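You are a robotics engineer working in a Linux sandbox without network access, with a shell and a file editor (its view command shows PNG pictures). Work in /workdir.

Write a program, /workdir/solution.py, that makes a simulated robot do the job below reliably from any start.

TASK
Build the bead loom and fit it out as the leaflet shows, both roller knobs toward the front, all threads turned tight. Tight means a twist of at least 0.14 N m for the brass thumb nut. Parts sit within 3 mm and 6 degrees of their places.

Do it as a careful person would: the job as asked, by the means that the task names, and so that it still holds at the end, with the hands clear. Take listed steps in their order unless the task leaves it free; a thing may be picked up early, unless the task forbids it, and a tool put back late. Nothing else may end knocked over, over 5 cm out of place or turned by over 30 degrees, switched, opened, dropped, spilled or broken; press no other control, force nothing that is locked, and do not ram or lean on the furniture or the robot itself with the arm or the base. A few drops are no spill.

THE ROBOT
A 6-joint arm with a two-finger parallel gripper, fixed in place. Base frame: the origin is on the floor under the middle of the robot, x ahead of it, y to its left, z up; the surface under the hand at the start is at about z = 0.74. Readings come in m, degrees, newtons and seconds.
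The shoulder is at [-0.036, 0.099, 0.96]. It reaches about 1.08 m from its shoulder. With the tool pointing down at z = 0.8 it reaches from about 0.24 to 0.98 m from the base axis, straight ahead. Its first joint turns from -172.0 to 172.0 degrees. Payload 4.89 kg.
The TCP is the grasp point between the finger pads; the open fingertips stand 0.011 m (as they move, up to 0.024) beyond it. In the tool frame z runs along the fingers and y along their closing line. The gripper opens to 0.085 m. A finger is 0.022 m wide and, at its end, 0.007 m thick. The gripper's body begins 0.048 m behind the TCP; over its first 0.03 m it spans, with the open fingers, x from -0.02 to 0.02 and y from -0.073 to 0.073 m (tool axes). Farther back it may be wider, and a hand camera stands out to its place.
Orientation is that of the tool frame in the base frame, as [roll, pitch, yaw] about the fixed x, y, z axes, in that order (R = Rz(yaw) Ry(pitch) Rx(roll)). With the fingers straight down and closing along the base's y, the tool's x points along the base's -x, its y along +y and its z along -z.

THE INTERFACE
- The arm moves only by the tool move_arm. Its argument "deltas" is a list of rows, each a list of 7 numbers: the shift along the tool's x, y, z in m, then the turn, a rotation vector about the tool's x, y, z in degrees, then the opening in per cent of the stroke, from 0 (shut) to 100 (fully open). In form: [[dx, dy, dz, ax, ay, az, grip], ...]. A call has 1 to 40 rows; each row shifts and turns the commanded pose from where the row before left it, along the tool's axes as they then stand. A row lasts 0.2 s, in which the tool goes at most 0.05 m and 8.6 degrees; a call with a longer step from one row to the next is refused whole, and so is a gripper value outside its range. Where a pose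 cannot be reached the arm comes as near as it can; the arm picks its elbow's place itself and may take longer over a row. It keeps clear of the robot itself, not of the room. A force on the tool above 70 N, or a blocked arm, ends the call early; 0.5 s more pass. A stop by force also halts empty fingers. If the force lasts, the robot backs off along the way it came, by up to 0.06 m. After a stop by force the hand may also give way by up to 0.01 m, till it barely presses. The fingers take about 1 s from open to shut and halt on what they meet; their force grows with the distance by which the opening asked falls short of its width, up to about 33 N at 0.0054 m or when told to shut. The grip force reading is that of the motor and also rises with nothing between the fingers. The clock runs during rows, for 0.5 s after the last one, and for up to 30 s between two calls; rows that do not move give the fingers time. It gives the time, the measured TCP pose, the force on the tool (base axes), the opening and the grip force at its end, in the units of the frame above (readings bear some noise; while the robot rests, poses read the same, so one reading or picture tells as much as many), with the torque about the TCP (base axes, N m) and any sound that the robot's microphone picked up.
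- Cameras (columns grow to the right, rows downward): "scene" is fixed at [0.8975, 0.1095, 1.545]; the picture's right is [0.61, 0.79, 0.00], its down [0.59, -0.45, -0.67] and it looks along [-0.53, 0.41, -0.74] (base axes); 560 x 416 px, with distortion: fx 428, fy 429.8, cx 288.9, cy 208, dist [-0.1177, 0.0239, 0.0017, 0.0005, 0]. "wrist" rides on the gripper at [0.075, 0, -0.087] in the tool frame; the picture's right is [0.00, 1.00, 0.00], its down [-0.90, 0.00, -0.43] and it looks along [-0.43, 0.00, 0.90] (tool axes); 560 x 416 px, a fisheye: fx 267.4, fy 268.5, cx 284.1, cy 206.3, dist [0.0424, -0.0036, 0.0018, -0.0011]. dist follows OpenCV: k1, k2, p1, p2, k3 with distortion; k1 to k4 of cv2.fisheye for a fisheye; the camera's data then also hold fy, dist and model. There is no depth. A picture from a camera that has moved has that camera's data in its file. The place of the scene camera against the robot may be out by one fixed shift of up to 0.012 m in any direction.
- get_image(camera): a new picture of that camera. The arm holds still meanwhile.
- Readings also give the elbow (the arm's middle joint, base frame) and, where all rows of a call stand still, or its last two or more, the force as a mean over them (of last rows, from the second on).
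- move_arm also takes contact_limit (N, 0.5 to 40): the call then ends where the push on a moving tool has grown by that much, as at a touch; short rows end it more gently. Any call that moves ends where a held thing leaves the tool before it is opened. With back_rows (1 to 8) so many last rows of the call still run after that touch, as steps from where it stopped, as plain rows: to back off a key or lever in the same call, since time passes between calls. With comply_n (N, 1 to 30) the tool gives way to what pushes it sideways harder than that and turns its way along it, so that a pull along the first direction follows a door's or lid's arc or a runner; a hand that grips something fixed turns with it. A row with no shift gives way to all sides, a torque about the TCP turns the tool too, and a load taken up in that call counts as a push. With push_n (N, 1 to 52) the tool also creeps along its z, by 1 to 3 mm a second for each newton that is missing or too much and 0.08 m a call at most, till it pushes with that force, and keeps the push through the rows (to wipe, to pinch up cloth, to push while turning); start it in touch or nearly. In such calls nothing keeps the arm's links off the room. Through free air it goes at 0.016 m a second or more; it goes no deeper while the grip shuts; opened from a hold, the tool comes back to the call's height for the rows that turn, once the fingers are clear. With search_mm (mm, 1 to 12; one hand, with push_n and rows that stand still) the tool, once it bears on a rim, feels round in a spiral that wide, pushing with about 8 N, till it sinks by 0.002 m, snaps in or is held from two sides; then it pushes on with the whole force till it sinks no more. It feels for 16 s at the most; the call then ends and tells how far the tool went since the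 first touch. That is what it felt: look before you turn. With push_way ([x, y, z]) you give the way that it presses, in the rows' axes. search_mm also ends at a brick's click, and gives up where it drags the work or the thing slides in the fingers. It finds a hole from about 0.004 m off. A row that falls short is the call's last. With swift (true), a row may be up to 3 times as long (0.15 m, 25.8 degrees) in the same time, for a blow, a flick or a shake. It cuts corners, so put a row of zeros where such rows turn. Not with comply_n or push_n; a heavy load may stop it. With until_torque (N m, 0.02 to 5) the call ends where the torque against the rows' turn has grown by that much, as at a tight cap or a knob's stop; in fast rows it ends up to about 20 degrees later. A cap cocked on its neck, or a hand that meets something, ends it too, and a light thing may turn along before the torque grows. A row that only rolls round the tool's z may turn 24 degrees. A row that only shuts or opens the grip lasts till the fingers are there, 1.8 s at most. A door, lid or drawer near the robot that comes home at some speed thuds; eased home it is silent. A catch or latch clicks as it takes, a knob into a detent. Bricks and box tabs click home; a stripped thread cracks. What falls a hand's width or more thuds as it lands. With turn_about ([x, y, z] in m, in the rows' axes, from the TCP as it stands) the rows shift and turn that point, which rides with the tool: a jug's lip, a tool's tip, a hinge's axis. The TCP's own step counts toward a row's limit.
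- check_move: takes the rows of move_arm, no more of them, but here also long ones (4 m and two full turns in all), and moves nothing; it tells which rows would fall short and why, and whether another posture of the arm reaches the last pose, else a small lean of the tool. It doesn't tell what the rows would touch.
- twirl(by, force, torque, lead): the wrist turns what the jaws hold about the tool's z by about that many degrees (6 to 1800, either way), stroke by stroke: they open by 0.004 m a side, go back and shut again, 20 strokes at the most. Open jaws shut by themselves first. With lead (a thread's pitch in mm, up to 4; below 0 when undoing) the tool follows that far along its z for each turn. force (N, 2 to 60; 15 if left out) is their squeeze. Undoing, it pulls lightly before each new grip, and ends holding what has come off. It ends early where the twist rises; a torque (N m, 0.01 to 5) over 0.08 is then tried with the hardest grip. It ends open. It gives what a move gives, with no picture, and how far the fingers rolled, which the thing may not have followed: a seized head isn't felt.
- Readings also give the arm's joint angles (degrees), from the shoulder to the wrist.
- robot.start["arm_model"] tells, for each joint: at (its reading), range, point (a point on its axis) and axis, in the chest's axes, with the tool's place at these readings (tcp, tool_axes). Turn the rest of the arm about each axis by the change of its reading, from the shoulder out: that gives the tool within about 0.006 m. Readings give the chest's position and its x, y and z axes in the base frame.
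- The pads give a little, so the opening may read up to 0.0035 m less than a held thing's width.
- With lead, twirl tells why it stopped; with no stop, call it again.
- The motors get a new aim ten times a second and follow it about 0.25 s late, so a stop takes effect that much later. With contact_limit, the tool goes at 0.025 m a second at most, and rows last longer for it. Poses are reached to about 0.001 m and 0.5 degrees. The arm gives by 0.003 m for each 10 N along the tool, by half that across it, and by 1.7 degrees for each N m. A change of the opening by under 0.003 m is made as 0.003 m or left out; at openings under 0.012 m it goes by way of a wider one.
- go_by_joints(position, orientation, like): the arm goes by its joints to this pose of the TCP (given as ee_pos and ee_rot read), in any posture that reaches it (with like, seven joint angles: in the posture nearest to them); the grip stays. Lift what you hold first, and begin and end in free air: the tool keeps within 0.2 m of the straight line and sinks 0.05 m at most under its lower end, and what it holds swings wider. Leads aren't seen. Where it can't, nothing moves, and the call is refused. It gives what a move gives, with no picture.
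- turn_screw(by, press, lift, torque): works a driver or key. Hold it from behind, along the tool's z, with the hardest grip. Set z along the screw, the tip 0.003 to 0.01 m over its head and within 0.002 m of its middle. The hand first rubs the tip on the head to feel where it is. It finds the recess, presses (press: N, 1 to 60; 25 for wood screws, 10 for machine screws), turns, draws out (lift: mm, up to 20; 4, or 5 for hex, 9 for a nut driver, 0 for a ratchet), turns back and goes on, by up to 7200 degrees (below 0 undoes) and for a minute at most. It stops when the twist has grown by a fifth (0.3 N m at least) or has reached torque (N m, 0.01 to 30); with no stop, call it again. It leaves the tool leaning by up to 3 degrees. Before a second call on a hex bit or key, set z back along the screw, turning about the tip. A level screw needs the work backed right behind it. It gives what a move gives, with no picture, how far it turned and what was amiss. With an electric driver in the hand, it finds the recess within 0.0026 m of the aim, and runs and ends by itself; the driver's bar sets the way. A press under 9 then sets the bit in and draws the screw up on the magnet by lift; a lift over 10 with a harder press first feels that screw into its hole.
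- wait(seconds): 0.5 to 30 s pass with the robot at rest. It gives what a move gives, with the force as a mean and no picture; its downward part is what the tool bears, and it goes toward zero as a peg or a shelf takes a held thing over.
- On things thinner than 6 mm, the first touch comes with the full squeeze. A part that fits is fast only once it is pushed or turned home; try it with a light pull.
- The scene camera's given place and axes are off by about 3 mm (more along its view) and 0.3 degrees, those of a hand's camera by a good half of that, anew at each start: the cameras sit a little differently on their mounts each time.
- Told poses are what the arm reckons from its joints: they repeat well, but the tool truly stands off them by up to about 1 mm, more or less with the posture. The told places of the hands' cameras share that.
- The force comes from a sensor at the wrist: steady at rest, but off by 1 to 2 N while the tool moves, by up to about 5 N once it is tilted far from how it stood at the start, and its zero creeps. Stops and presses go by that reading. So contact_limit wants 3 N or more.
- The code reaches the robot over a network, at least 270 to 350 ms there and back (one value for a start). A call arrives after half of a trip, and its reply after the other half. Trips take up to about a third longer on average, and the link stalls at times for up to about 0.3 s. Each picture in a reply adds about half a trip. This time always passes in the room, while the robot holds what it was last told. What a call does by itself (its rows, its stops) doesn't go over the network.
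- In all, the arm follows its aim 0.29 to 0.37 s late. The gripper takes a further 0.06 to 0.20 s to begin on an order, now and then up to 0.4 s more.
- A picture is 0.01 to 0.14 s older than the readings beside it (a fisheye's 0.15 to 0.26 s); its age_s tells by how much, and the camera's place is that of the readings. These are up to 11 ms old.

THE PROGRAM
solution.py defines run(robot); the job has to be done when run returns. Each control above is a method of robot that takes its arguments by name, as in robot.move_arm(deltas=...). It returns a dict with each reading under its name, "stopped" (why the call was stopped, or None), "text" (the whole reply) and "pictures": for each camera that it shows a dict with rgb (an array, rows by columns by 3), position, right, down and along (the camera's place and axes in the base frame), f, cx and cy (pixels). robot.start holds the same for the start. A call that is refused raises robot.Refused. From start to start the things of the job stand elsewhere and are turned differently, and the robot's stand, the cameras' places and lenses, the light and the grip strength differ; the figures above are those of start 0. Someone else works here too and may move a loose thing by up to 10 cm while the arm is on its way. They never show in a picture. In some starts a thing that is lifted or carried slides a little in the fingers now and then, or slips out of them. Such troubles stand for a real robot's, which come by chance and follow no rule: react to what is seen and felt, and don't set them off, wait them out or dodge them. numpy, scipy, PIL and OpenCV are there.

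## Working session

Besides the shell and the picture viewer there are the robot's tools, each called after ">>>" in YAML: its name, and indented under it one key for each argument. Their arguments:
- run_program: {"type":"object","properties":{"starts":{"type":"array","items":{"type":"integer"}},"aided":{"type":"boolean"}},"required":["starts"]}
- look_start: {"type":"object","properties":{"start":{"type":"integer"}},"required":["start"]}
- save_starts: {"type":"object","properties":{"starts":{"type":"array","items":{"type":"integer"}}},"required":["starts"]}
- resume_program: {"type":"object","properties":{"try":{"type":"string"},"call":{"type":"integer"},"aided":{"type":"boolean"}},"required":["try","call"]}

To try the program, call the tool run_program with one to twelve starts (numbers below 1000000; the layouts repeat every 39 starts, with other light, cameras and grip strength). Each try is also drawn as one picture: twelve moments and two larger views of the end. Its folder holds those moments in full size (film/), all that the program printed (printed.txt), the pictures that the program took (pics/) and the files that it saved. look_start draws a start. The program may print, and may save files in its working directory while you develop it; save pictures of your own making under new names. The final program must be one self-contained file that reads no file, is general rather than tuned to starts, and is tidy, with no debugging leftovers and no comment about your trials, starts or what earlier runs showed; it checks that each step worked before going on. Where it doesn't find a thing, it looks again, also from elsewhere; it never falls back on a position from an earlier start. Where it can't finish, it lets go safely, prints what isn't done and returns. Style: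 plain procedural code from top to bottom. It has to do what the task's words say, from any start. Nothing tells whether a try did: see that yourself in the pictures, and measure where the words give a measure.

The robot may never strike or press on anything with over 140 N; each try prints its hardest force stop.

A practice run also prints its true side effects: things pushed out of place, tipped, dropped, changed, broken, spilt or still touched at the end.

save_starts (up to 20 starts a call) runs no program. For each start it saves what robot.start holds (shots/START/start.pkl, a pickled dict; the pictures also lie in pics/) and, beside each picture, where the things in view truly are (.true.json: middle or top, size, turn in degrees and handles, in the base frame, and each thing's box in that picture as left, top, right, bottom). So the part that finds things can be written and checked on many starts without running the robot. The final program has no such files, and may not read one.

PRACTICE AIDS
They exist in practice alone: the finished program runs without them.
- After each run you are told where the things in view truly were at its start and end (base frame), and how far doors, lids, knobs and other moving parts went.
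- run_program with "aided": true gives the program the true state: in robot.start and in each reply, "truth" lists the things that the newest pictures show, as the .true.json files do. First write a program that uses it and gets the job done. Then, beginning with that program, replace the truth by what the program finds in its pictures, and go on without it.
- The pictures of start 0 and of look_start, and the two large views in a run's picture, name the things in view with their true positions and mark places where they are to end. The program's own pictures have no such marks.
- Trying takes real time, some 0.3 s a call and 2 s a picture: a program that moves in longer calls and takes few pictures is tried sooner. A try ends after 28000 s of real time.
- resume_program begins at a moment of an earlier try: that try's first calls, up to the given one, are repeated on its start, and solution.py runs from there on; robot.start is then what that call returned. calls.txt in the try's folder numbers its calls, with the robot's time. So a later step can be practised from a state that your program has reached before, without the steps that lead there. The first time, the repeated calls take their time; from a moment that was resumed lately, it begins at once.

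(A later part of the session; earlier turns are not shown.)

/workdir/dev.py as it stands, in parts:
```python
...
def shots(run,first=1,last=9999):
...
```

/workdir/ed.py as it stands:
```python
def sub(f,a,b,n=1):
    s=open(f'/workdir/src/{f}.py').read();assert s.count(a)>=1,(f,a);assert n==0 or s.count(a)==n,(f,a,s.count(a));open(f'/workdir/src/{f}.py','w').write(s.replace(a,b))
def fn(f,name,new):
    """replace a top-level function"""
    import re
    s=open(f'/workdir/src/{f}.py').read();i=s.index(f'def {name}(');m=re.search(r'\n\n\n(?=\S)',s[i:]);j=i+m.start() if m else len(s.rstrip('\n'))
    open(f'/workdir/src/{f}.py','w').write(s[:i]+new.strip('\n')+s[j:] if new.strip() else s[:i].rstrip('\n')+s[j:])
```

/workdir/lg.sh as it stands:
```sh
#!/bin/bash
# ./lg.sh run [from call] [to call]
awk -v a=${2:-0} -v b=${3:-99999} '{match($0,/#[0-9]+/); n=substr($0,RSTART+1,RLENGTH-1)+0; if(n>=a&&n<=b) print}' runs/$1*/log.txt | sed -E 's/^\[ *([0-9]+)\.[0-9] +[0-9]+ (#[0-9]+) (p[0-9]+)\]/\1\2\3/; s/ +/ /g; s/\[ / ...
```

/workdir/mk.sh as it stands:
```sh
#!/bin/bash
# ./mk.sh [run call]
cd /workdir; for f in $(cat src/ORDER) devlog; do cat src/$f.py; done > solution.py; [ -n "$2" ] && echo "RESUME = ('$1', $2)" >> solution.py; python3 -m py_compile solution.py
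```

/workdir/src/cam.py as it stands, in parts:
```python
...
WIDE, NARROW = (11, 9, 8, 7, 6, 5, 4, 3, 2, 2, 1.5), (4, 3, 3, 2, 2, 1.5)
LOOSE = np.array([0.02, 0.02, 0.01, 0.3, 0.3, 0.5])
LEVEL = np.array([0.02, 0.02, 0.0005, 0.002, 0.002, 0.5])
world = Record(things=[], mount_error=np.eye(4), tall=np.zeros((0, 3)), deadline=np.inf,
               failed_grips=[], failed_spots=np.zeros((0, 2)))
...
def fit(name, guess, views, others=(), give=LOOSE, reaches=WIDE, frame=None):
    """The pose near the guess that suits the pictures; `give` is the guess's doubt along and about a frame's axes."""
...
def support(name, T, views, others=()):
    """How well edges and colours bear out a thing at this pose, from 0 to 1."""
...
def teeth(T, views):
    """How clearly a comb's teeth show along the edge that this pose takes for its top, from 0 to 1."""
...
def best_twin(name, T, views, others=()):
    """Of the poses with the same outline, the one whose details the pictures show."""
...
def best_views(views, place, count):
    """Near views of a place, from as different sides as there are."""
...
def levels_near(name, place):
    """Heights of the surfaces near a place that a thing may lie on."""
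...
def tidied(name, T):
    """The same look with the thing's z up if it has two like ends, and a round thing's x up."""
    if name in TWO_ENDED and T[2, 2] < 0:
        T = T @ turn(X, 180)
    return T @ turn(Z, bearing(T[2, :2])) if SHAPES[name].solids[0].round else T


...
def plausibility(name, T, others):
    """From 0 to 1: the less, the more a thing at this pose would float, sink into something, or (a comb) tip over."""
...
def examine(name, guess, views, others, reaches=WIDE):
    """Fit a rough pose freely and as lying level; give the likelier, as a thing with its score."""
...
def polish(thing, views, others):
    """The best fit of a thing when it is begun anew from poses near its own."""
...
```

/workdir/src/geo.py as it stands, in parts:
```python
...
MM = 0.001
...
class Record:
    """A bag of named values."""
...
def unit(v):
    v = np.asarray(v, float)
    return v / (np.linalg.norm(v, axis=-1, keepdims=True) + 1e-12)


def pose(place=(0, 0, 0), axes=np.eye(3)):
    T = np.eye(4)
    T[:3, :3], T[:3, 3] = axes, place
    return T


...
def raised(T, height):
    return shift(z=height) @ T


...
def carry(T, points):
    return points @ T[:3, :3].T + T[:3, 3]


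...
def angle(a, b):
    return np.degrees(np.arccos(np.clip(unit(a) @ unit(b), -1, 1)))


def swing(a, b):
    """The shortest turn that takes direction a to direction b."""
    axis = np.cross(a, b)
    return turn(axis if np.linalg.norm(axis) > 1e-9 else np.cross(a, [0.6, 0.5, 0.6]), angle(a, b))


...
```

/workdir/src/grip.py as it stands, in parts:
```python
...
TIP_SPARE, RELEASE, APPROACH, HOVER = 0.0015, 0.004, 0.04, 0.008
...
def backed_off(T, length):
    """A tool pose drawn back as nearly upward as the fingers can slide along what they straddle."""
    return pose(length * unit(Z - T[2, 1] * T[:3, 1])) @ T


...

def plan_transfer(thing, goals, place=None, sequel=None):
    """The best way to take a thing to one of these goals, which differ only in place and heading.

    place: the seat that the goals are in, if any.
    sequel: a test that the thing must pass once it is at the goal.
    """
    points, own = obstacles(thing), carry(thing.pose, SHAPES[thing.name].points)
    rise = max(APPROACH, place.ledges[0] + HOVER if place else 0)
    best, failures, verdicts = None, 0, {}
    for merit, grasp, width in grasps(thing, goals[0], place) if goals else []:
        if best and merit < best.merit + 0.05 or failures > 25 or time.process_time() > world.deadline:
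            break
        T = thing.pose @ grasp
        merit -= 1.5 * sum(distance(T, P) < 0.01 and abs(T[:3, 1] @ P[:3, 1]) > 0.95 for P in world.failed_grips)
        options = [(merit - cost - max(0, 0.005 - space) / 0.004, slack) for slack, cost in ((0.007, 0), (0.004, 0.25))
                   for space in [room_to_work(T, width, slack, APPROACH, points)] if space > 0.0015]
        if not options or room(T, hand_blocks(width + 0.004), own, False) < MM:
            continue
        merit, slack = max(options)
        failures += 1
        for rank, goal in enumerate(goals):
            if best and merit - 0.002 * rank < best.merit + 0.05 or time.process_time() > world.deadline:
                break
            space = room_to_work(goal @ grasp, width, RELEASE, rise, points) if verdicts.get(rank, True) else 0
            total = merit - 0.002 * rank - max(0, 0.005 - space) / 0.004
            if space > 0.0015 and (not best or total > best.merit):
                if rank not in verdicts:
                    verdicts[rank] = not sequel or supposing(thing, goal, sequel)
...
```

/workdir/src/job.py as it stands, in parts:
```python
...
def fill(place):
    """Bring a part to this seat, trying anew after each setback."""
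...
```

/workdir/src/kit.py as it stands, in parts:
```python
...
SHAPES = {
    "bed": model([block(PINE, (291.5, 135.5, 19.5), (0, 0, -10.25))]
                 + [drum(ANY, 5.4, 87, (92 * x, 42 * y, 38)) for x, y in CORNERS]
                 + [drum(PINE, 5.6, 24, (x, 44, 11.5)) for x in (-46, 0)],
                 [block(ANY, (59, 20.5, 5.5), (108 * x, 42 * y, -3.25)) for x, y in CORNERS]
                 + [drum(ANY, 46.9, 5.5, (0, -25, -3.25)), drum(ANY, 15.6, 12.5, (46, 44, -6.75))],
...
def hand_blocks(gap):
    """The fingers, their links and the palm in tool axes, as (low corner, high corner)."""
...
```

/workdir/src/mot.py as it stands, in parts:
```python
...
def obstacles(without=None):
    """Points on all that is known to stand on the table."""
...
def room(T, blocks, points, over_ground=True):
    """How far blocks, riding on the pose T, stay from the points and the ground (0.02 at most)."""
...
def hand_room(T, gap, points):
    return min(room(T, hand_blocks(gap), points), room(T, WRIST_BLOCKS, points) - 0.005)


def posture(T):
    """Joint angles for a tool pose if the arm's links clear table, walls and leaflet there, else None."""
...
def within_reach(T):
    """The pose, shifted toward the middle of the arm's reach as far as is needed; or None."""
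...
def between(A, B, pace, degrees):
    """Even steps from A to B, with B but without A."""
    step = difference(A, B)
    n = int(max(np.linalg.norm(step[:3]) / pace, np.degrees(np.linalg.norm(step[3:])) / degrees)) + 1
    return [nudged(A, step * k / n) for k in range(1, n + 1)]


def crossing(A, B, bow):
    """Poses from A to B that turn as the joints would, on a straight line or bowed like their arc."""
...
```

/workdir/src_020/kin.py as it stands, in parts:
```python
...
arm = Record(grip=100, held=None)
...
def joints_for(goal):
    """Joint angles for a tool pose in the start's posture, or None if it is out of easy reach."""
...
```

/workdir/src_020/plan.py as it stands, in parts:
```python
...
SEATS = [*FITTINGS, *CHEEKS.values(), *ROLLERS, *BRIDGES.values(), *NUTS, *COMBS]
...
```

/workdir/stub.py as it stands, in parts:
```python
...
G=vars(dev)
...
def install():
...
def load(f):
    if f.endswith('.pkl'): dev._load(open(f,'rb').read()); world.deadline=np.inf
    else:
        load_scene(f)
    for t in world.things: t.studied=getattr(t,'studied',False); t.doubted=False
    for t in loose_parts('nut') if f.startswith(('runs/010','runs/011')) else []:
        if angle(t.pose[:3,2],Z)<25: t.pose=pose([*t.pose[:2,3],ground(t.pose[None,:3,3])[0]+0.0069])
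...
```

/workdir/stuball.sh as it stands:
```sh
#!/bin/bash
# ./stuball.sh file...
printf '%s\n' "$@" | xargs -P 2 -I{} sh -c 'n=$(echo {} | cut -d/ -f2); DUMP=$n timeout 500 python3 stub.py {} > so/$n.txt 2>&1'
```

```bash
cd /workdir && ./lg.sh 020_start48 | grep -E "p10[2-9] " | cut -c1-150; cat > t44.py <<'E'
import os; os.environ['STUB']='1'
from dev import *
S=shots('020_start48',103,109)
V=[S[k] for k in (104,105,106,107)]
th=S[108].things; world.things=th
t=min([t for t in th if t.name=='nut'],key=lambda t:np.linalg.norm(t.pose[:2,3]-S[108].tool[:2,3]))
print(t.pose[:3].round(3)); o=[x for x in th if x is not t]
for tw in SHAPES['nut'].twins:
    e=polish(examine('nut',t.pose@tw,V,o),V,o); print(round(e.score,2),e.pose[:3,3],angle(e.pose[:3,2],Z))
E
python3 t44.py; ./stuball.sh runs/011_start21 runs/020_start47/state190.pkl runs/020_start43/$(ls runs/020_start43 | grep -E "^state[0-9][0-9].pkl" | head -1) runs/020_start40/$(ls runs/020_start40 | grep -E "^state[0-9][0-9].pkl" | head -1); tail -n 2 so/011_start21.txt so/020*.txt | cut -c1-150
```

```text
995#381p103 found nut .52 [.4193 .7016 .745 ] 7
995#381p103 PLAN False nut [.4193 .7016 .745 ] 1.49 .022 [-. -. 24.3364] lean 7 0 [.0944 .6724 .755 ]
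1014#384p104 off aim [.8 -1.9 1.1 1.7 -. -7. ]
1029#390p107 close nut [.5534 .5569] [-.5075 .0113 -.9361] 0
1029#390p107 PLAN True nut [.4188 .7016 .7441] 2.07 .022 [-. -. 22.8364] lean 0 0 [.4145 .5707 .8372]
1046#393p108 pick nut .45 [.1 -.3 . -.2 . . ]
1046#393p108 twins [.45 .46]
1052#395p108 gap .0216 .022 [.5 .4 .5 -3.2 -.2 -3.6]
1063#397p108 off aim [-1.5 .7 .9 -.3 -4.2 -7.2]
1064#399p109 hold nut [.41 .42 .19 .22 .29 .16 .42 .42 .42 .42 .3 .3 .25 .26] [.4 -. .2 -.1 -.3 . ]
1064#399p109 loom .72 [.2 .2 -. -.1 -. -1.2]
1070#401p109 lowered [.5 .9 -5.4 .1 -4.1 1. ] [.1, .1, -.4]
[[-1.     0.03   0.     0.419]
 [-0.03  -1.     0.     0.702]
 [ 0.    -0.     1.     0.744]]
0.41 [0.4188 0.7016 0.7469] 0.014180054621248665
0.41 [0.4188 0.7016 0.7469] 0.014639742368213117
==> so/011_start21.txt <==
[ 799.6    26 #0 p0] SETBACK a comb was not found
RESULT FAIL runs/011_start21 the comb could not be put in place {'comb': 1} 26 cpu

==> so/020_start40.txt <==
[ 338.9    45 #0 p0] SETBACK there is no free way for the arm
RESULT FAIL runs/020_start40/state64.pkl the bridge could not be put in place {} 45 cpu

==> so/020_start43.txt <==
[ 941.6    43 #0 p0] PLAN True comb [0.45   0.2839 0.751 ] 4.95 0.006 [-0.      0.     24.0456] lean 0 0 [0.3403 0.4851 0.834 ]
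RESULT ok runs/020_start43/state60.pkl 971 s 351 calls 43 cpu

==> so/020_start47.txt <==
[ 585.1    22 #0 p0] SETBACK there is no way to take a comb
RESULT FAIL runs/020_start47/state190.pkl the comb could not be put in place {} 22 cpu
```

```bash
cd /workdir && cat > e9.py <<'E'
from ed import *
fn('cam','examine','''
def settle(name, guess, views, others):
    """Fit a near pose freely and as lying level; give the likelier, with its score."""
    shape = SHAPES[name]
    T = fit(name, guess, views, others, reaches=(3, 2, 1.5))
    score = support(name, T, views, others) * plausibility(name, T, others)
    k = np.abs(T[2, :3]).argmax()
    up = T[:3, k] * np.sign(T[2, k])
    if shape.solids[0].round and k < 2:
        up = unit(Z - T[2, 2] * T[:3, 2])
    if angle(up, Z) < 12:
        level = pose(T[:3, 3], swing(up, Z)[:3, :3] @ T[:3, :3])
        level = fit(name, level, views, others, LEVEL * [1, 1, 6, 1, 1, 1], (3, 2, 1.5))
        drop = min(carry(level, shape.points)[:, 2].min() - np.array(levels_near(name, T[:3, 3])), key=abs)
        resting = -0.006 < drop < 0.0025
        if resting:
            level = fit(name, raised(level, -drop), views, others, LEVEL * [1, 1, 0.2, 1, 1, 1], (3, 2, 1.5))
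        level_score = support(name, level, views, others) * plausibility(name, level, others)
        unpropped = resting and np.radians(angle(up, Z)) * shape.radius < 0.003
        if level_score > (0.7 if unpropped else 0.96) * score:
            return level, (score + level_score) / 2
    return T, score


def examine(name, guess, views, others, reaches=WIDE):
    """Fit a rough pose to the best of the views; give it as a thing with its score."""
    views = best_views(views, guess[:3, 3], 5)
    if name in ("bed", "tray"):
        T = fit(name, guess, views, others, LEVEL * [1, 1, 0.2, 0.2, 0.2, 1], reaches)
        T = best_twin(name, T, views, others)
        return Record(name=name, pose=T, score=support(name, T, views, others))
    T = fit(name, guess, views, others, LOOSE, reaches)
    starts = [T @ twin for twin in SHAPES[name].twins] if name == "nut" else [best_twin(name, T, views, others)]
    T, score = max((settle(name, P, views, others) for P in starts), key=lambda pair: pair[1] + 0.005 * pair[0][2, 2])
    score *= teeth(T, views) if name == "comb" else 1
    return Record(name=name, pose=tidied(name, T), score=score, studied=False, doubted=False)
''')
E
python3 e9.py && ./mk.sh && python3 t44.py | tail -2; grep -B3 -m1 "no free way" so/020_start40.txt | cut -c1-170; ls so | grep 020_start40 | sort -t_ -k3 -n | tail -2
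```

```text
0.52 [0.4188 0.7015 0.7467] 179.9855810585052
0.52 [0.4188 0.7015 0.7467] 179.9845558488649
[ 293.3    22 #0 p0] PLAN False bridge [0.1118 0.3518 0.754 ] 2.4 0.02 [-16.5     -7.3458 -20.7233] lean 30 60 [0.1226 0.4359 0.7989]
[ 293.3    35 #0 p0] PLAN False bridge [0.1118 0.3518 0.754 ] 2.4 0.02 [-16.5     -7.3458 -20.7233] lean 30 60 [0.1226 0.4359 0.7989]
[ 318.2    35 #0 p0] PLAN False bridge [0.1226 0.4359 0.7989] 2.37 0.02 [-16.5    -12.0599  20.8884] lean 60 30 [0.1226 0.4359 0.7539]
Setback: there is no free way for the arm
020_start40_10.pkl
020_start40_11.pkl
```

```bash
cd /workdir && grep -A8 -m1 "no free way" so/020_start40.txt | cut -c1-170; cat > t45.py <<'E'
import os; os.environ['STUB']='1'
from stub import *
import stub
load('so/020_start40_11.pkl'); fake=install()
orig=G['route']
def route(goal,gap):
    p=orig(goal,gap)
    if p is None:
        print('FAIL from',arm.pose[:3].round(3).tolist(),np.degrees(arm.joints).round(),'gap',arm.gap,gap,'held',bool(arm.held)); print(' to',goal[:3].round(3).tolist(),np.degrees(joints_for(goal)).round())
        pts=obstacles()
        print(' room here',hand_room(arm.pose,arm.gap,pts),'goal',hand_room(goal,gap,pts))
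        if arm.held:
            load_=SHAPES[arm.held.name].points; b=np.array([(load_.min(0),load_.max(0))]); print(' load',room(arm.pose@arm.hold,b,pts),room(goal@arm.hold,b,pts))
        for h in (0.86,0.89,0.93,1.0,1.1):
            A,B=(within_reach(raised(T,max(0,h-T[2,3]))) for T in (arm.pose,goal)); print(h,A is None or (A[:3,3]-arm.pose[:3,3]).round(3),B is None or (B[:3,3]-goal[:3,3]).round(3))
            if A is not None and B is not None:
                path=[A]+crossing(A,B,.5)+[goal]; out=[]
                for a,b_ in zip([arm.pose]+path,path):
                    out.append([(int(posture(T) is not None),round(1e3*hand_room(T,gap,pts))) for T in between(a,b_,0.03,20)])
                print('   ',out)
        raise SystemExit
    return p
G['route']=route
fill(SEATS[11])
E
python3 t45.py | cut -c1-420
```

```text
Setback: there is no free way for the arm
[ 318.2    35 #0 p0] SETBACK there is no free way for the arm
[ 323.2    36 #0 p0] PLAN False bridge [0.1226 0.4359 0.7989] 2.08 0.02 [-16.5    -24.9564  19.2996] lean 45 45 [0.1226 0.4359 0.7539]
Setback: there is no free way for the arm
[ 323.2    37 #0 p0] SETBACK there is no free way for the arm
[ 326.3    38 #0 p0] PLAN False bridge [0.1226 0.4359 0.7989] 0.87 0.02 [-16.5    -12.0599  20.8884] lean 60 30 [0.1226 0.4359 0.7539]
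Setback: there is no free way for the arm
[ 326.3    38 #0 p0] SETBACK there is no free way for the arm
[ 329.5    40 #0 p0] PLAN False bridge [0.1226 0.4359 0.7989] 0.58 0.02 [-16.5    -24.9564  19.2996] lean 45 45 [0.1226 0.4359 0.7539]
[ 293.3    10 #0 p0] PLAN False bridge [0.1118 0.3518 0.754 ] 2.4 0.02 [-16.5     -7.3458 -20.7233] lean 30 60 [0.1226 0.4359 0.7989]
[ 293.3    22 #0 p0] PLAN False bridge [0.1118 0.3518 0.754 ] 2.4 0.02 [-16.5     -7.3458 -20.7233] lean 30 60 [0.1226 0.4359 0.7989]
[  24.8    22 #0 p0] PLAN False bridge [0.1226 0.4359 0.7989] 2.37 0.02 [-16.5    -12.0599  20.8884] lean 60 30 [0.1226 0.4359 0.7539]
FAIL from [[-0.433, 0.5, -0.75, 0.132], [0.25, 0.866, 0.433, 0.411], [0.866, -0.0, -0.5, 0.842]] [ 31.  15. 136. 111.  41.  42.] gap 0.029000000000000005 0.034 held False
 to [[0.433, -0.5, 0.75, 0.096], [-0.25, -0.866, -0.433, 0.432], [0.866, 0.0, -0.5, 0.851]] [ 91.  29. 110.  97. 138. -40.]
 room here -0.0032653846154460445 goal -0.0035538461536806093
0.86 [0.    0.    0.018] [0.    0.    0.009]
    [[(1, -3)], [(1, -3), (1, -3)], [(1, 2), (1, 9)], [(1, 15), (1, 15)], [(1, 15), (1, 15)], [(1, 8), (1, 2)], [(1, -3), (1, -3)], [(1, -4)]]
0.89 [0.    0.    0.048] [0.    0.    0.039]
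    [[(1, -1), (1, 15)], [(1, 13), (1, 15)], [(1, 15), (1, 15)], [(1, 15), (1, 15)], [(1, 15), (1, 15)], [(1, 15), (1, 15)], [(1, 15), (1, 15)], [(1, 1), (1, -4)]]
0.93 [0.    0.    0.088] [0.    0.    0.079]
    [[(1, 1), (1, 15), (1, 15)], [(1, 15), (1, 15)], [(1, 15), (1, 15)], [(1, 15), (1, 15)], [(1, 15), (1, 15)], [(1, 15), (1, 15)], [(1, 15), (1, 15)], [(1, 15), (1, 5), (1, -4)]]
1.0 [0.    0.    0.158] [0.    0.    0.149]
    [[(1, 0), (1, 15), (1, 15), (1, 15), (1, 15), (1, 15)], [(1, 15), (1, 15)], [(1, 15), (1, 15)], [(1, 15), (1, 15)], [(1, 15), (1, 15)], [(1, 15), (1, 15)], [(1, 15), (1, 15)], [(1, 15), (1, 15), (1, 15), (1, 8), (1, -4)]]
1.1 [0.    0.    0.258] [0.    0.    0.249]
    [[(1, 1), (1, 15), (1, 15), (1, 15), (1, 15), (1, 15), (1, 15), (1, 15), (1, 15)], [(1, 15), (1, 15)], [(1, 15), (1, 15)], [(1, 15), (1, 15)], [(1, 15), (1, 15)], [(1, 15), (1, 15)], [(1, 15), (1, 15)], [(1, 15), (1, 15), (1, 15), (1, 15), (1, 15), (1, 15), (1, 15), (1, 6), (1, -4)]]
```

```bash
cd /workdir && cat > e10.py <<'E'
from ed import *
sub('grip','''def plan_transfer(thing, goals, place=None, sequel=None):''','''def slides_off(name, P, grasp, width, slack):
    """Whether the hand fits round a part at the pose P, and can be drawn off it without touching it."""
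    body = carry(P, SHAPES[name].points)
    stages = [(0, width + 0.004)] + [(length, width + 2 * slack) for length in (0.015, 0.03, 0.045, 0.06, 0.08)]
    return all(room(backed_off(P @ grasp, length), hand_blocks(gap), body, False) > MM for length, gap in stages)


def plan_transfer(thing, goals, place=None, sequel=None):''')
sub('grip','''    points, own = obstacles(thing), carry(thing.pose, SHAPES[thing.name].points)
    rise = max(APPROACH, place.ledges[0] + HOVER if place else 0)
''','''    points, rise = obstacles(thing), max(APPROACH, place.ledges[0] + HOVER if place else 0)
''')
sub('grip','''        if not options or room(T, hand_blocks(width + 0.004), own, False) < MM:
            continue
        merit, slack = max(options)
''','''        merit, slack = max(options, default=(0, 0))
        if not slack or not all(slides_off(thing.name, P, grasp, width, slack) for P in (thing.pose, goals[0])):
            continue
''')
E
python3 e10.py && ./mk.sh && f() { echo runs/$1/$(ls runs/$1 | grep -E "^state[0-9][0-9].pkl" | head -1); }; rm so/0*.txt; timeout 560 ./stuball.sh $(f 020_start40) $(f 020_start41) $(f 020_start42) $(f 020_start43) $(f 020_start45) $(f 020_start48) runs/010_start14 runs/011_start24 runs/011_start37 runs/011_start4 runs/011_start8 runs/013_start15/state52.pkl runs/013_start27/state60.pkl runs/014_start19/state55.pkl runs/014_start7/state59.pkl; grep -h RESULT so/0*.txt | cut -c1-130; grep -c SETBACK so/0*.txt | grep -v ":0"; grep bridge so/020_start40.txt | cut -c1-170
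```

```text
RESULT ok runs/010_start14 854 s 316 calls 25 cpu
RESULT ok runs/011_start24 842 s 325 calls 50 cpu
RESULT ok runs/011_start37 878 s 329 calls 49 cpu
RESULT ok runs/011_start4 863 s 321 calls 25 cpu
RESULT ok runs/011_start8 895 s 335 calls 29 cpu
RESULT ok runs/013_start15/state52.pkl 727 s 280 calls 26 cpu
RESULT ok runs/013_start27/state60.pkl 791 s 299 calls 23 cpu
RESULT ok runs/014_start19/state55.pkl 777 s 291 calls 33 cpu
RESULT ok runs/014_start7/state59.pkl 790 s 292 calls 34 cpu
RESULT ok runs/020_start40/state64.pkl 889 s 327 calls 95 cpu
RESULT ok runs/020_start41/state64.pkl 819 s 311 calls 28 cpu
RESULT ok runs/020_start42/state57.pkl 833 s 294 calls 39 cpu
RESULT ok runs/020_start43/state60.pkl 971 s 351 calls 39 cpu
RESULT ok runs/020_start45/state64.pkl 903 s 323 calls 41 cpu
RESULT ok runs/020_start48/state57.pkl 802 s 300 calls 31 cpu
[ 272.0     8 #0 p0] PLAN True bridge [-0.0364  0.3962  0.7529] 3.77 0.02 [-16.5      0.      21.4236] lean 7 0 [0.2935 0.5585 0.8242]
[ 293.3    22 #0 p0] PLAN False bridge [0.1118 0.3518 0.754 ] 0.97 0.053 [  0.     -47.6355 -17.3279] lean 30 60 [0.1226 0.4359 0.7989]
[ 293.3    36 #0 p0] PLAN False bridge [0.1118 0.3518 0.754 ] 0.97 0.053 [  0.     -47.6355 -17.3279] lean 30 60 [0.1226 0.4359 0.7989]
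[ 317.8    37 #0 p0] PLAN False bridge [0.1226 0.4359 0.7989] 0.96 0.053 [  0.     -47.5942  16.6579] lean 45 45 [0.1226 0.4359 0.7539]
[ 341.8    38 #0 p0] PLAN True bridge [0.1226 0.4359 0.7539] 3.96 0.02 [-16.5      0.      21.4236] lean 0 0 [0.3838 0.3611 0.8237]
```

```bash
cd /workdir && ./lg.sh 020_start40 | grep -E "bridge" | head -30 | cut -c1-160; grep -h "PLAN False" so/0*.txt | sed -E 's/.*PLAN False //' | awk '{print}' | uniq | sed -E 's/\[[^]]*\]//; s/\[[^]]*\]//; s/\[[^]]*\]//' | tr -s ' ' | sort | uniq -c | sort -k2,2 -k3,3n | awk '$2!="nut" && $2!="comb"' | tr '\n' ';' | tr -s ' '
```

```text
147#64p28 found bridge .73 [.1118 .3518 .754 ] 180 .66 [-.0364 .3962 .7529] 7
675#250p73 PLAN True bridge [-.0364 .3962 .7529] 3.77 .02 [-16.5 . 21.4236] lean 7 0 [.2938 .5579 .8248]
680#252p74 pick bridge .65 [.7 -. . -.1 .2 .8]
691#257p75 hold bridge [.57 .57 .26 .25 .33 .27 .44 .57 .57 .47 .56 .57 .52 .37] [-. -.1 -. -1.6 1.3 2.7]
703#262p76 seated bridge .65 [.4 -.1 -.1 -6. 2. -7.3]
703#262p76 PLAN False bridge [.1118 .3518 .754 ] 2.41 .02 [-16.5 -7.3458 -20.7233] lean 30 60 [.1342 .4349 .7989]
743#273p80 close bridge [.7265 .7264] [.4206 -.0064 .0601] 0
743#273p80 PLAN True bridge [.1122 .3518 .754 ] 3.96 .02 [-16.5 . 21.4236] lean 0 0 [.3835 .3601 .8239]
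751#275p81 pick bridge .69 [.1 . . .3 -. . ]
763#280p82 hold bridge [.58 .58 .27 .27 .32 .26 .42 .51 .58 .45 .56 .58 .48 .34] [-.2 -.2 -.1 -.1 -.8 3.4]
774#285p83 seated bridge .64 [.2 -.5 -.4 -.2 3.9 -6.1]
1702#624p180 seat bridge [.55 .06 .4 ] [.1 -.4 -.1 .2 -7.4 -3.6]
1702#624p180 FINAL bridge .55 True
1702#624p180 seat bridge [.55 .06 .43] [-.5 -.3 . -.7 -7.9 -7.3]
1702#624p180 FINAL bridge .55 True
 1 blue spool 1.35 0.026 lean 33 60 ; 1 blue spool 2.59 0.026 lean 30 60 ; 1 blue spool 3.0 0.026 lean 45 45 ; 1 bridge 0.96 0.053 lean 45 45 ; 1 bridge 0.97 0.053 lean 30 60 ; 1 bridge 3.21 0.02 lean 21 30 ; 1 bridge 3.86 0.02 lean 15 15 ; 1 cheek 3.18 0.057 lean 30 60 ; 2 cheek 3.38 0.057 lean 30 60 ; 1 cheek 3.4 0.057 lean 30 60 ; 2 cheek 3.44 0.057 lean 45 45 ; 1 cheek 3.48 0.057 lean 45 45 ; 1 cheek 3.57 0.057 lean 45 45 ; 1 cheek 3.9 0.057 lean 7 60 ; 1 cheek 4.68 0.063 lean 5 0 ; 1 cheek 4.76 0.063 lean 5 0 ; 1 cheek 4.85 0.063 lean 0 0 ; 3 cheek 5.07 0.057 lean 0 0 ; 1 needle case 4.23 0.0145 lean 16 15 ; 2 needle case 4.24 0.0145 lean 15 15 ; 1 red spool 2.62 0.026 lean 45 45 ; 1 red spool 2.91 0.026 lean 30 60 ; 1 red spool 3.88 0.026 lean 15 15 ; 1 red spool 3.89 0.026 lean 16 30 ; 1 tin 1.61 0.0455 lean 34 45 ; 1 tin 2.5 0.0455 lean 30 45 ; 1 tin 3.45 0.0455 lean 15 30 ; 1 tin 3.68 0.0455 lean 10 30 ; 4 tin 3.87 0.0455 lean 15 15 ; 1 tin 3.92 0.0455 lean 6 15 ;
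```

>>> run_program:
  starts: [49,50,51,56]

```text
start 49: the program ran to its end; ended at 1344 s after 524 calls; force stops 0; side effects: bl cheek1 on the floor; picture: runs/021_start49/film.png
truly, at the start (base frame, m): bead loom bed middle [0.365, 0.492, 0.791], turned -102.0 degrees; loom cheek middle [0.025, 0.513, 0.779], turned -1.0 degrees; loom cheek middle [0.212, 0.333, 0.749], turned 4.0 degrees; loom cheek middle [0.137, 0.54, 0.779], turned 0.0 degrees; loom cheek middle [0.14, 0.579, 0.779], turned -9.0 degrees; warp roller middle [0.591, 0.435, 0.76], turned 0.0 degrees; loom bridge middle [-0.01, 0.429, 0.754], turned -58.0 degrees; warp comb middle [0.698, 0.371, 0.759], turned 73.0 degrees; warp roller middle [0.648, 0.435, 0.76], turned 0.0 degrees; loom bridge middle [0.123, 0.357, 0.753], turned 16.0 degrees; warp comb middle [0.557, 0.529, 0.759], turned 43.0 degrees; red thread spool middle [0.699, 0.522, 0.766], turned -61.0 degrees; blue thread spool middle [0.606, 0.593, 0.766], turned 162.0 degrees; yellow needle case middle [0.683, 0.595, 0.778], turned 0.0 degrees; seed bead tin middle [0.741, 0.595, 0.761], turned 0.0 degrees; brass thumb nut middle [0.784, 0.429, 0.749], turned -49.0 degrees
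truly, at the end (base frame, m): bead loom bed middle [0.365, 0.492, 0.791], turned -102.0 degrees; loom cheek middle [0.428, 0.589, 0.786], turned 78.0 degrees; loom cheek middle [0.346, 0.606, 0.786], turned 78.0 degrees; loom cheek middle [0.384, 0.378, 0.786], turned -102.0 degrees; warp roller middle [0.591, 0.435, 0.76], turned 0.0 degrees; loom bridge middle [-0.01, 0.429, 0.754], turned -58.0 degrees; warp comb middle [0.698, 0.371, 0.759], turned 73.0 degrees; warp roller middle [0.648, 0.435, 0.76], turned 0.0 degrees; loom bridge middle [0.123, 0.357, 0.753], turned 16.0 degrees; warp comb middle [0.557, 0.529, 0.759], turned 43.0 degrees; red thread spool middle [0.417, 0.528, 0.778], turned -129.0 degrees; blue thread spool middle [0.407, 0.483, 0.778], turned -81.0 degrees; yellow needle case middle [0.398, 0.437, 0.777], turned 86.0 degrees; seed bead tin middle [0.34, 0.497, 0.767], turned -100.0 degrees; brass thumb nut middle [0.784, 0.429, 0.749], turned -49.0 degrees; brass thumb nut middle [0.538, 0.431, 0.751], turned 88.0 degrees
Setback: the arm did not arrive (stopped in row 5: the held thing left the tool; the commanded pose is now the measured one)
Setback: the arm did not arrive (stopped in row 24: the held thing left the tool; the commanded pose is now the measured one)
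Setback: a cheek was not found
Setback: a cheek was not found
Setback: a cheek was not found
Setback: the cheek is not where it was
Setback: the cheek is not where it was
Stopping: the cheek could not be put in place
Not done: cheek, roller, roller, bridge, bridge, nut, nut, nut, nut, comb, comb

start 50: the program ran to its end; ended at 1817 s after 604 calls; force stops 0; side effects: none; picture: runs/021_start50/film.png
truly, at the start (base frame, m): bead loom bed middle [0.408, 0.505, 0.791], turned 88.0 degrees; loom cheek middle [-0.026, 0.583, 0.779], turned 176.0 degrees; loom cheek middle [-0.121, 0.636, 0.749], turned 105.0 degrees; loom cheek middle [0.104, 0.567, 0.779], turned 139.0 degrees; loom cheek middle [0.082, 0.636, 0.779], turned -4.0 degrees; warp roller middle [0.541, 0.485, 0.76], turned 0.0 degrees; loom bridge middle [-0.03, 0.416, 0.754], turned -179.0 degrees; warp comb middle [0.721, 0.607, 0.759], turned -34.0 degrees; warp roller middle [0.598, 0.485, 0.76], turned 0.0 degrees; loom bridge middle [0.072, 0.418, 0.754], turned -166.0 degrees; warp comb middle [0.659, 0.431, 0.759], turned -66.0 degrees; red thread spool middle [0.53, 0.645, 0.766], turned 0.0 degrees; blue thread spool middle [0.58, 0.669, 0.766], turned -100.0 degrees; yellow needle case middle [0.633, 0.645, 0.778], turned 0.0 degrees; seed bead tin middle [0.752, 0.692, 0.753], turned 174.0 degrees; brass thumb nut middle [0.756, 0.494, 0.747], turned -13.0 degrees
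truly, at the end (base frame, m): bead loom bed middle [0.407, 0.507, 0.791], turned 88.0 degrees; loom cheek middle [0.444, 0.397, 0.786], turned -92.0 degrees; loom cheek middle [0.453, 0.613, 0.786], turned 87.0 degrees; loom cheek middle [0.369, 0.617, 0.786], turned 88.0 degrees; loom cheek middle [0.36, 0.401, 0.786], turned -93.0 degrees; warp roller middle [0.408, 0.386, 0.806], turned 88.0 degrees; loom bridge middle [0.411, 0.615, 0.824], turned 87.0 degrees; warp comb middle [0.721, 0.607, 0.759], turned -34.0 degrees; warp roller middle [0.418, 0.628, 0.806], turned 88.0 degrees; loom bridge middle [0.402, 0.399, 0.824], turned -92.0 degrees; warp comb middle [0.659, 0.431, 0.759], turned -66.0 degrees; red thread spool middle [0.36, 0.463, 0.778], turned 97.0 degrees; blue thread spool middle [0.362, 0.509, 0.778], turned 152.0 degrees; yellow needle case middle [0.364, 0.555, 0.777], turned -50.0 degrees; seed bead tin middle [0.432, 0.506, 0.767], turned -100.0 degrees; brass thumb nut middle [0.756, 0.494, 0.747], turned -13.0 degrees
Setback: there is no way to take a nut
Setback: there is no way to take a nut
Setback: there is no way to take a nut
Setback: there is no way to take a nut
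Setback: there is no way to take a nut
Setback: there is no way to take a nut
Setback: there is no way to take a nut
Stopping: the nut could not be put in place
Not done: nut, comb, comb

start 51: the program ran to its end; ended at 1629 s after 575 calls; force stops 0; side effects: none; picture: runs/021_start51/film.png
truly, at the start (base frame, m): bead loom bed middle [0.626, 0.089, 0.791], turned 56.0 degrees; loom cheek middle [0.492, 0.337, 0.779], turned 50.0 degrees; loom cheek middle [0.464, 0.395, 0.779], turned -139.0 degrees; loom cheek middle [0.462, 0.247, 0.779], turned 50.0 degrees; loom cheek middle [0.223, 0.385, 0.749], turned 73.0 degrees; warp roller middle [0.701, -0.077, 0.76], turned -44.0 degrees; loom bridge middle [0.308, 0.309, 0.754], turned 141.0 degrees; warp comb middle [0.779, -0.256, 0.758], turned 139.0 degrees; warp roller middle [0.742, -0.117, 0.76], turned -44.0 degrees; loom bridge middle [0.387, 0.244, 0.754], turned -39.0 degrees; warp comb middle [0.816, -0.188, 0.761], turned -44.0 degrees; red thread spool middle [0.804, 0.045, 0.766], turned -44.0 degrees; blue thread spool middle [0.841, 0.009, 0.766], turned -44.0 degrees; yellow needle case middle [0.878, -0.026, 0.778], turned -44.0 degrees; seed bead tin middle [0.932, -0.083, 0.761], turned -14.0 degrees; brass thumb nut middle [0.778, 0.017, 0.755], turned 58.0 degrees
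truly, at the end (base frame, m): bead loom bed middle [0.627, 0.088, 0.791], turned 56.0 degrees; loom cheek middle [0.601, -0.025, 0.786], turned -124.0 degrees; loom cheek middle [0.532, 0.022, 0.786], turned -124.0 degrees; loom cheek middle [0.653, 0.201, 0.786], turned 56.0 degrees; loom cheek middle [0.723, 0.153, 0.786], turned 56.0 degrees; warp roller middle [0.702, 0.183, 0.806], turned 56.0 degrees; loom bridge middle [0.688, 0.178, 0.824], turned 56.0 degrees; warp comb middle [0.576, 0.011, 0.834], turned -124.0 degrees; warp roller middle [0.565, -0.017, 0.806], turned 56.0 degrees; loom bridge middle [0.566, -0.003, 0.824], turned -124.0 degrees; warp comb middle [0.679, 0.164, 0.834], turned -124.0 degrees; red thread spool middle [0.565, 0.074, 0.778], turned 29.0 degrees; blue thread spool middle [0.591, 0.112, 0.778], turned 69.0 degrees; yellow needle case middle [0.617, 0.15, 0.777], turned 29.0 degrees; seed bead tin middle [0.648, 0.073, 0.767], turned 65.0 degrees; brass thumb nut middle [0.644, 0.187, 0.837], turned 147.0 degrees
Setback: the arm did not arrive (stopped in row 4: the held thing left the tool; the commanded pose is now the measured one)
Setback: the nut is not where it was
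The loom is built.

start 56: the program ran to its end; ended at 1654 s after 603 calls; force stops 0; side effects: none; picture: runs/021_start56/film.png
truly, at the start (base frame, m): bead loom bed middle [0.337, 0.479, 0.791], turned 4.0 degrees; loom cheek middle [-0.074, 0.499, 0.779], turned 94.0 degrees; loom cheek middle [0.065, 0.437, 0.779], turned -4.0 degrees; loom cheek middle [-0.01, 0.5, 0.779], turned -138.0 degrees; loom cheek middle [0.104, 0.556, 0.779], turned 3.0 degrees; warp roller middle [0.553, 0.379, 0.76], turned 3.0 degrees; loom bridge middle [-0.019, 0.388, 0.754], turned -178.0 degrees; warp comb middle [0.725, 0.435, 0.759], turned -117.0 degrees; warp roller middle [0.61, 0.382, 0.76], turned 3.0 degrees; loom bridge middle [0.122, 0.315, 0.752], turned 95.0 degrees; warp comb middle [0.73, 0.344, 0.759], turned -56.0 degrees; red thread spool middle [0.534, 0.538, 0.766], turned 3.0 degrees; blue thread spool middle [0.586, 0.541, 0.766], turned 3.0 degrees; yellow needle case middle [0.637, 0.544, 0.778], turned 3.0 degrees; seed bead tin middle [0.718, 0.586, 0.759], turned -102.0 degrees; brass thumb nut middle [0.594, 0.486, 0.755], turned 76.0 degrees
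truly, at the end (base frame, m): bead loom bed middle [0.333, 0.476, 0.791], turned 2.0 degrees; loom cheek middle [0.227, 0.43, 0.786], turned -178.0 degrees; loom cheek middle [0.443, 0.438, 0.786], turned 2.0 degrees; loom cheek middle [0.223, 0.514, 0.786], turned -178.0 degrees; loom cheek middle [0.44, 0.522, 0.786], turned 2.0 degrees; warp roller middle [0.213, 0.463, 0.806], turned 2.0 degrees; loom bridge middle [0.441, 0.479, 0.824], turned 2.0 degrees; warp comb middle [0.241, 0.472, 0.834], turned 2.0 degrees; warp roller middle [0.455, 0.473, 0.806], turned 2.0 degrees; loom bridge middle [0.225, 0.471, 0.824], turned -178.0 degrees; warp comb middle [0.424, 0.478, 0.834], turned -178.0 degrees; red thread spool middle [0.285, 0.518, 0.778], turned -24.0 degrees; blue thread spool middle [0.331, 0.519, 0.778], turned -153.0 degrees; yellow needle case middle [0.378, 0.521, 0.777], turned 13.0 degrees; seed bead tin middle [0.334, 0.451, 0.767], turned -13.0 degrees; brass thumb nut middle [0.424, 0.521, 0.837], turned 69.0 degrees
Setback: the nut is not where it was
Setback: the nut is not where it was
Setback: the nut is not where it was
Setback: the nut is not where it was
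The loom is built.
```

```bash
cd /workdir && for s in 49 50 51 56; do echo "== $s $(tail -1 runs/021_start$s/log.txt | cut -c1-60)"; ./lg.sh 021_start$s | grep -E "SLOW|TWIRL|turned [5-9]|turned [1-9][0-9]" | sed -E 's/time: .*fingers rolled/rolled/; s/stopped in row ([0-9]+): the torque grew by the amount asked; the commanded pose is now the measured one/TQ\1/' | cut -c1-150; grep -h TWIRL runs/021_start$s/log.txt | sed -E 's/.*(fingers rolled)/\1/' ; done
```

```text
== 49 [1332.4  3482 #520 p190] STOP the cheek could not be put in 
== 50 [1791.6  7864 #600 p164] STOP the nut could not be put in pl
892#328p82 turned 5 -165 165 165 None [-.05, -.06, .02] [-2.9, -1.5, 1.2]
900#330p82 turned 6 -165 165 21 TQ10 [.09, -.01, -.2] [.1, -.2, .4]
905#332p82 SLOW 4.1 TQ3 [-.02, .0, -.2]
1017#365p86 turned 5 -165 165 165 None [-.12, .13, .03] [.4, -3.8, .8]
1025#367p86 turned 6 -165 165 21 TQ10 [-.02, -.06, -.06] [.2, .0, .3]
1040#369p86 TWIRL 17.9 [-.2 -.2 .5 -3.2 2.5 1877.2] the twist at the wrist rose to the torque asked for time: 1040.9 | ee_pos: [.4456, .4118, .8592] |
1209#420p96 turned 5 -165 165 165 None [-.02, -.09, .01] [.4, .1, .5]
1217#422p96 turned 6 -165 165 14 TQ10 [.03, -.04, -.15] [-.4, .8, .3]
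1221#424p96 SLOW -.1 TQ3 [-.03, -.03, -.19]
fingers rolled: 7.0 | strokes: 2 | stopped: the twist at the wrist rose to the torque asked for
== 51 [1628.0  7972 #575 p138] FINAL comb 0.71 True
893#334p90 turned 5 -165 165 165 None [-.12, -.04, .03] [-2.9, -.9, .3]
901#336p90 turned 6 -165 165 16 TQ10 [-.26, -.09, -.02] [3.1, .2, .3]
908#338p90 SLOW 15.9 TQ7 [-.21, -.04, -.13]
1086#397p103 turned 5 -165 165 165 None [-.24, -.03, .03] [-1.7, -2.2, .5]
1095#399p103 turned 6 -165 165 17 TQ9 [-.32, .07, -.07] [.8, 2.0, .0]
1110#401p103 TWIRL 21.0 [. . . -5. -.5 -2393.7] the twist at the wrist rose to the torque asked for time: 1110.9 | ee_pos: [.6105, -.0132, .8588] | ee
1229#435p107 turned 5 -165 165 165 None [-.24, -.16, .04] [2.0, 5.3, 1.0]
1237#437p107 turned 6 -165 165 23 TQ10 [-.14, .05, -.04] [1.6, 2.1, .9]
1244#439p107 SLOW 8.5 TQ6 [-.33, -.11, -.13]
1419#495p117 turned 5 -165 165 165 None [-.16, -.02, .04] [1.3, -.6, 1.2]
1427#497p117 turned 6 -165 165 19 TQ10 [-.31, .0, -.15] [-.7, 1.4, 1.5]
1442#499p117 TWIRL 5.7 [-.3 . .3 2.7 -.2 1557.8] the twist at the wrist rose to the torque asked for time: 1442.5 | ee_pos: [.7141, .1402, .8588] | ee
fingers rolled: 13.0 | strokes: 2 | stopped: the twist at the wrist rose to the torque asked for
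fingers rolled: 0.0 | strokes: 2 | stopped: the twist at the wrist rose to the torque asked for
== 56 [1653.2  8998 #603 p148] FINAL comb 0.67 True
819#308p79 turned 5 -165 165 165 None [.14, .03, .02] [-1.0, 2.9, .4]
827#310p79 turned 6 -165 165 11 TQ10 [-.08, -.12, -.02] [-1.6, -1.6, 1.0]
833#312p79 SLOW 14.7 TQ7 [-.16, -.17, -.14]
944#346p83 turned 5 -165 165 165 None [-.13, -.03, .02] [-4.8, -1.0, .3]
951#348p83 turned 6 -165 165 -115 TQ4 [-.14, .0, .02] [-1.5, 3.7, .1]
973#350p83 TWIRL -4.1 [-1. -1. .2 4. .2 874.2] None time: 973.5 | ee_pos: [.2429, .4302, .859] | ee_rot: [179.8, .1, -125.7] | contact_force: [.0, .8,
978#352p83 turned 7 -165 165 -139 TQ3 [.16, -.03, -.1] [-.8, -.4, .6]
995#354p83 TWIRL 9.7 [.5 .2 .4 -10.5 -2.4 640.3] the twist at the wrist rose to the torque asked for time: 995.3 | ee_pos: [.2444, .4314, .8592] | ee_
1101#388p87 turned 5 -165 165 165 None [-.02, -.01, .01] [-.7, .2, .4]
1109#390p87 turned 6 -165 165 12 TQ9 [-.07, .04, -.04] [-.1, .9, .4]
1115#392p87 SLOW 10.1 TQ5 [-.07, -.02, -.17]
1486#536p129 turned 5 -165 165 165 None [.16, .06, .02] [.3, -.4, .8]
1495#538p129 turned 6 -165 165 13 TQ9 [.0, .03, -.09] [-.2, .5, .6]
1513#540p129 TWIRL 33.6 [-.3 -.2 -.1 -4.4 2.3 -512.2] the twist at the wrist rose to the torque asked for time: 1513.0 | ee_pos: [.4262, .437, .8584] 
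fingers rolled: 180.0 | strokes: 3
fingers rolled: 8.0 | strokes: 2 | stopped: the twist at the wrist rose to the torque asked for
fingers rolled: 25.0 | strokes: 2 | stopped: the twist at the wrist rose to the torque asked for
```

```bash
cd /workdir && ./lg.sh 021_start49 | grep -v "off aim" | sed -n '/CHECKPOINT 7/,$p' | cut -c1-190 | head -70
```

```text
445#164p50 CHECKPOINT 7 rss 440 cpu 106
445#164p50 PLAN False cheek [.2109 .3341 .7486] 4.89 .057 [-. 11.2996 -12. ] lean 0 0 [.1604 .493 .7569]
465#173p54 close cheek [.8153 .8151] [.4487 -.2017 .401 ] 90
465#173p54 PLAN False cheek [.2114 .3339 .749 ] 4.94 .057 [-. 10.7996 -8. ] lean 0 0 [.1604 .493 .7569]
477#176p55 pick cheek .78 [.1 -.2 -.1 1.4 .2 -1.3]
477#176p55 twins [.78 .62 .6 .64]
483#178p55 gap .0573 .057 [-.5 1.5 .3 -2. .8 1.3]
489#182p56 hold cheek [.41 .47 .26 .15 .18 .29 .42 .75 .75 .75 .44 .35 .75 .73] [-.5 .1 2.1 -.9 3.1 .1]
493#183p56 down [-.4 -.4 1.2 5.1 .9 -7. ]
497#185p56 PLAN False cheek [.1604 .493 .7569] 3.48 .057 [-. 13.0372 24.351 ] lean 45 45 [.1604 .493 .7795]
502#188p57 pick cheek .62 [-.6 1. .3 .4 .1 -1.4]
502#188p57 twins [.74 .65 .65 .63]
508#190p57 gap .0573 .057 [.6 -.2 .6 -.4 -.1 6.6]
512#192p57 stopped: stopped in row 5: the held thing left the tool; the commanded pose is now the measured one [1.1, -.4, .9]
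512#192p57 short: time: 512.3 | ee_pos: [.1692, .4845, .8812] | ee_rot: [-173.9, -33.2, 84.6] | contact_force: [1.1, -.4, .9] | torque: [-.01, .09, .05] | finger_gap: .00
512#192p57 SETBACK the arm did not arrive (stopped in row 5: the held thing left the tool; the commanded pose is now the measured one)
534#205p61 review loom .69 [-.3 .3 -.2 .1 -. -.8]
534#205p61 seat cheek [. .04 .06 .09 .07] [-4.3 -2.3 -6.7 108.3 -139.3 -59.3]
553#213p65 found cheek .66 [.1299 .4926 .7571] 90
553#213p65 PLAN False cheek [.1299 .4926 .7571] 3.4 .057 [. -13.8862 12.636 ] lean 30 60 [.1241 .5054 .7795]
580#221p69 close cheek [.7587 .7582] [-.0604 -.2214 .0044] 90
580#221p69 PLAN False cheek [.1298 .4924 .7571] 3.4 .057 [. -13.8862 12.636 ] lean 30 60 [.1241 .5054 .7795]
593#224p70 pick cheek .77 [.4 .6 .3 1. -.4 -.2]
593#224p70 twins [.77 .67 .66 .6 ]
599#226p70 gap .0569 .057 [-.8 -.7 1.9 4. -1.6 3.7]
607#229p71 hold cheek [.7 .73 .54 .25 .16 .72 .22 .73 .73 .15 .66 .72 .29 .15] [.4 .1 -.1 -1.3 .7 -.3]
611#230p71 down [-1.1 .2 .1 1.1 .9 2.3]
615#232p71 PLAN True cheek [.1241 .5054 .7795] 5.52 .018 [-. -. 30.9934] lean 0 0 [.3006 .3964 .7865]
628#236p72 pick cheek .59 [-2. .5 . -.4 -.3 -.2]
628#236p72 twins [.59 .57 .57 .52]
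634#238p72 gap .0179 .018 [.1 -.3 .6 -2.2 -2. 1.9]
642#240p72 stopped: stopped in row 24: the held thing left the tool; the commanded pose is now the measured one [.6, -.3, .3]
642#240p72 short: time: 642.0 | ee_pos: [.3001, .3961, .9178] | ee_rot: [-179.7, .1, -102.2] | contact_force: [.6, -.3, .3] | torque: [.05, .1, .02] | finger_gap: .0 | gr
642#240p72 SETBACK the arm did not arrive (stopped in row 24: the held thing left the tool; the commanded pose is now the measured one)
643#241p72 HEARD thud, thud
670#254p76 review loom .69 [. . -.1 .1 . . ]
670#254p76 seat cheek [. .03 .07 .07 .08] [-4.5 -2.5 -7.7 118.7 -128.5 -60.1]
690#263p80 found cheek
786#309p101 found cheek
786#309p101 SETBACK a cheek was not found
832#320p105 review loom .7 [-. .1 -.1 .1 .1 .5]
832#320p105 seat cheek [. .03 .06 .12 .16] [-4. -2.4 -2.4 122.5 -141.1 -43.5]
852#327p108 found cheek
956#375p128 found cheek
956#375p128 SETBACK a cheek was not found
1003#387p132 review loom .7 [.1 -.1 -. .1 . -.2]
1003#387p132 seat cheek [.01 .03 .07 .07 .1 ] [-4. -2.4 -6.1 123.7 -144.5 -53.4]
1021#394p135 found cheek
1160#460p166 found cheek
1160#460p166 SETBACK a cheek was not found
1208#471p170 review loom .7 [-. -. -.1 .1 -. -.2]
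1208#471p170 seat cheek [. .03 .08 .07 .07] [-2.2 -.4 47.3 85.1 6.8 -118.3]
1226#480p174 found cheek .32 [.2058 .2836 .7697] 90
1226#480p174 PLAN False cheek [.2058 .2836 .7697] 3.2 .018 [-17.0475 -. 37.5271] lean 60 30 [.1721 .4934 .7795]
1253#489p178 close cheek [.1143 .1573] [-.2043 -23.4982 -7.4418] 73
1253#489p178 SETBACK the cheek is not where it was
1276#501p182 review loom .69 [.1 -. . .1 .1 .2]
1276#501p182 seat cheek [. .03 .08 .09 .09] [-4. -2.1 -7.2 121.3 -120.6 -61.9]
1300#510p186 found cheek .38 [.289 .4353 .7927] 4
1300#510p186 PLAN True cheek [.289 .4353 .7927] 5.16 .018 [-. -.0001 38.9934] lean 4 0 [.3007 .3964 .7862]
1332#520p190 close cheek [.1 .1148] [.8577 -8.8128 -4.0102] 96
1332#520p190 SETBACK the cheek is not where it was
1332#520p190 STOP the cheek could not be put in place
```

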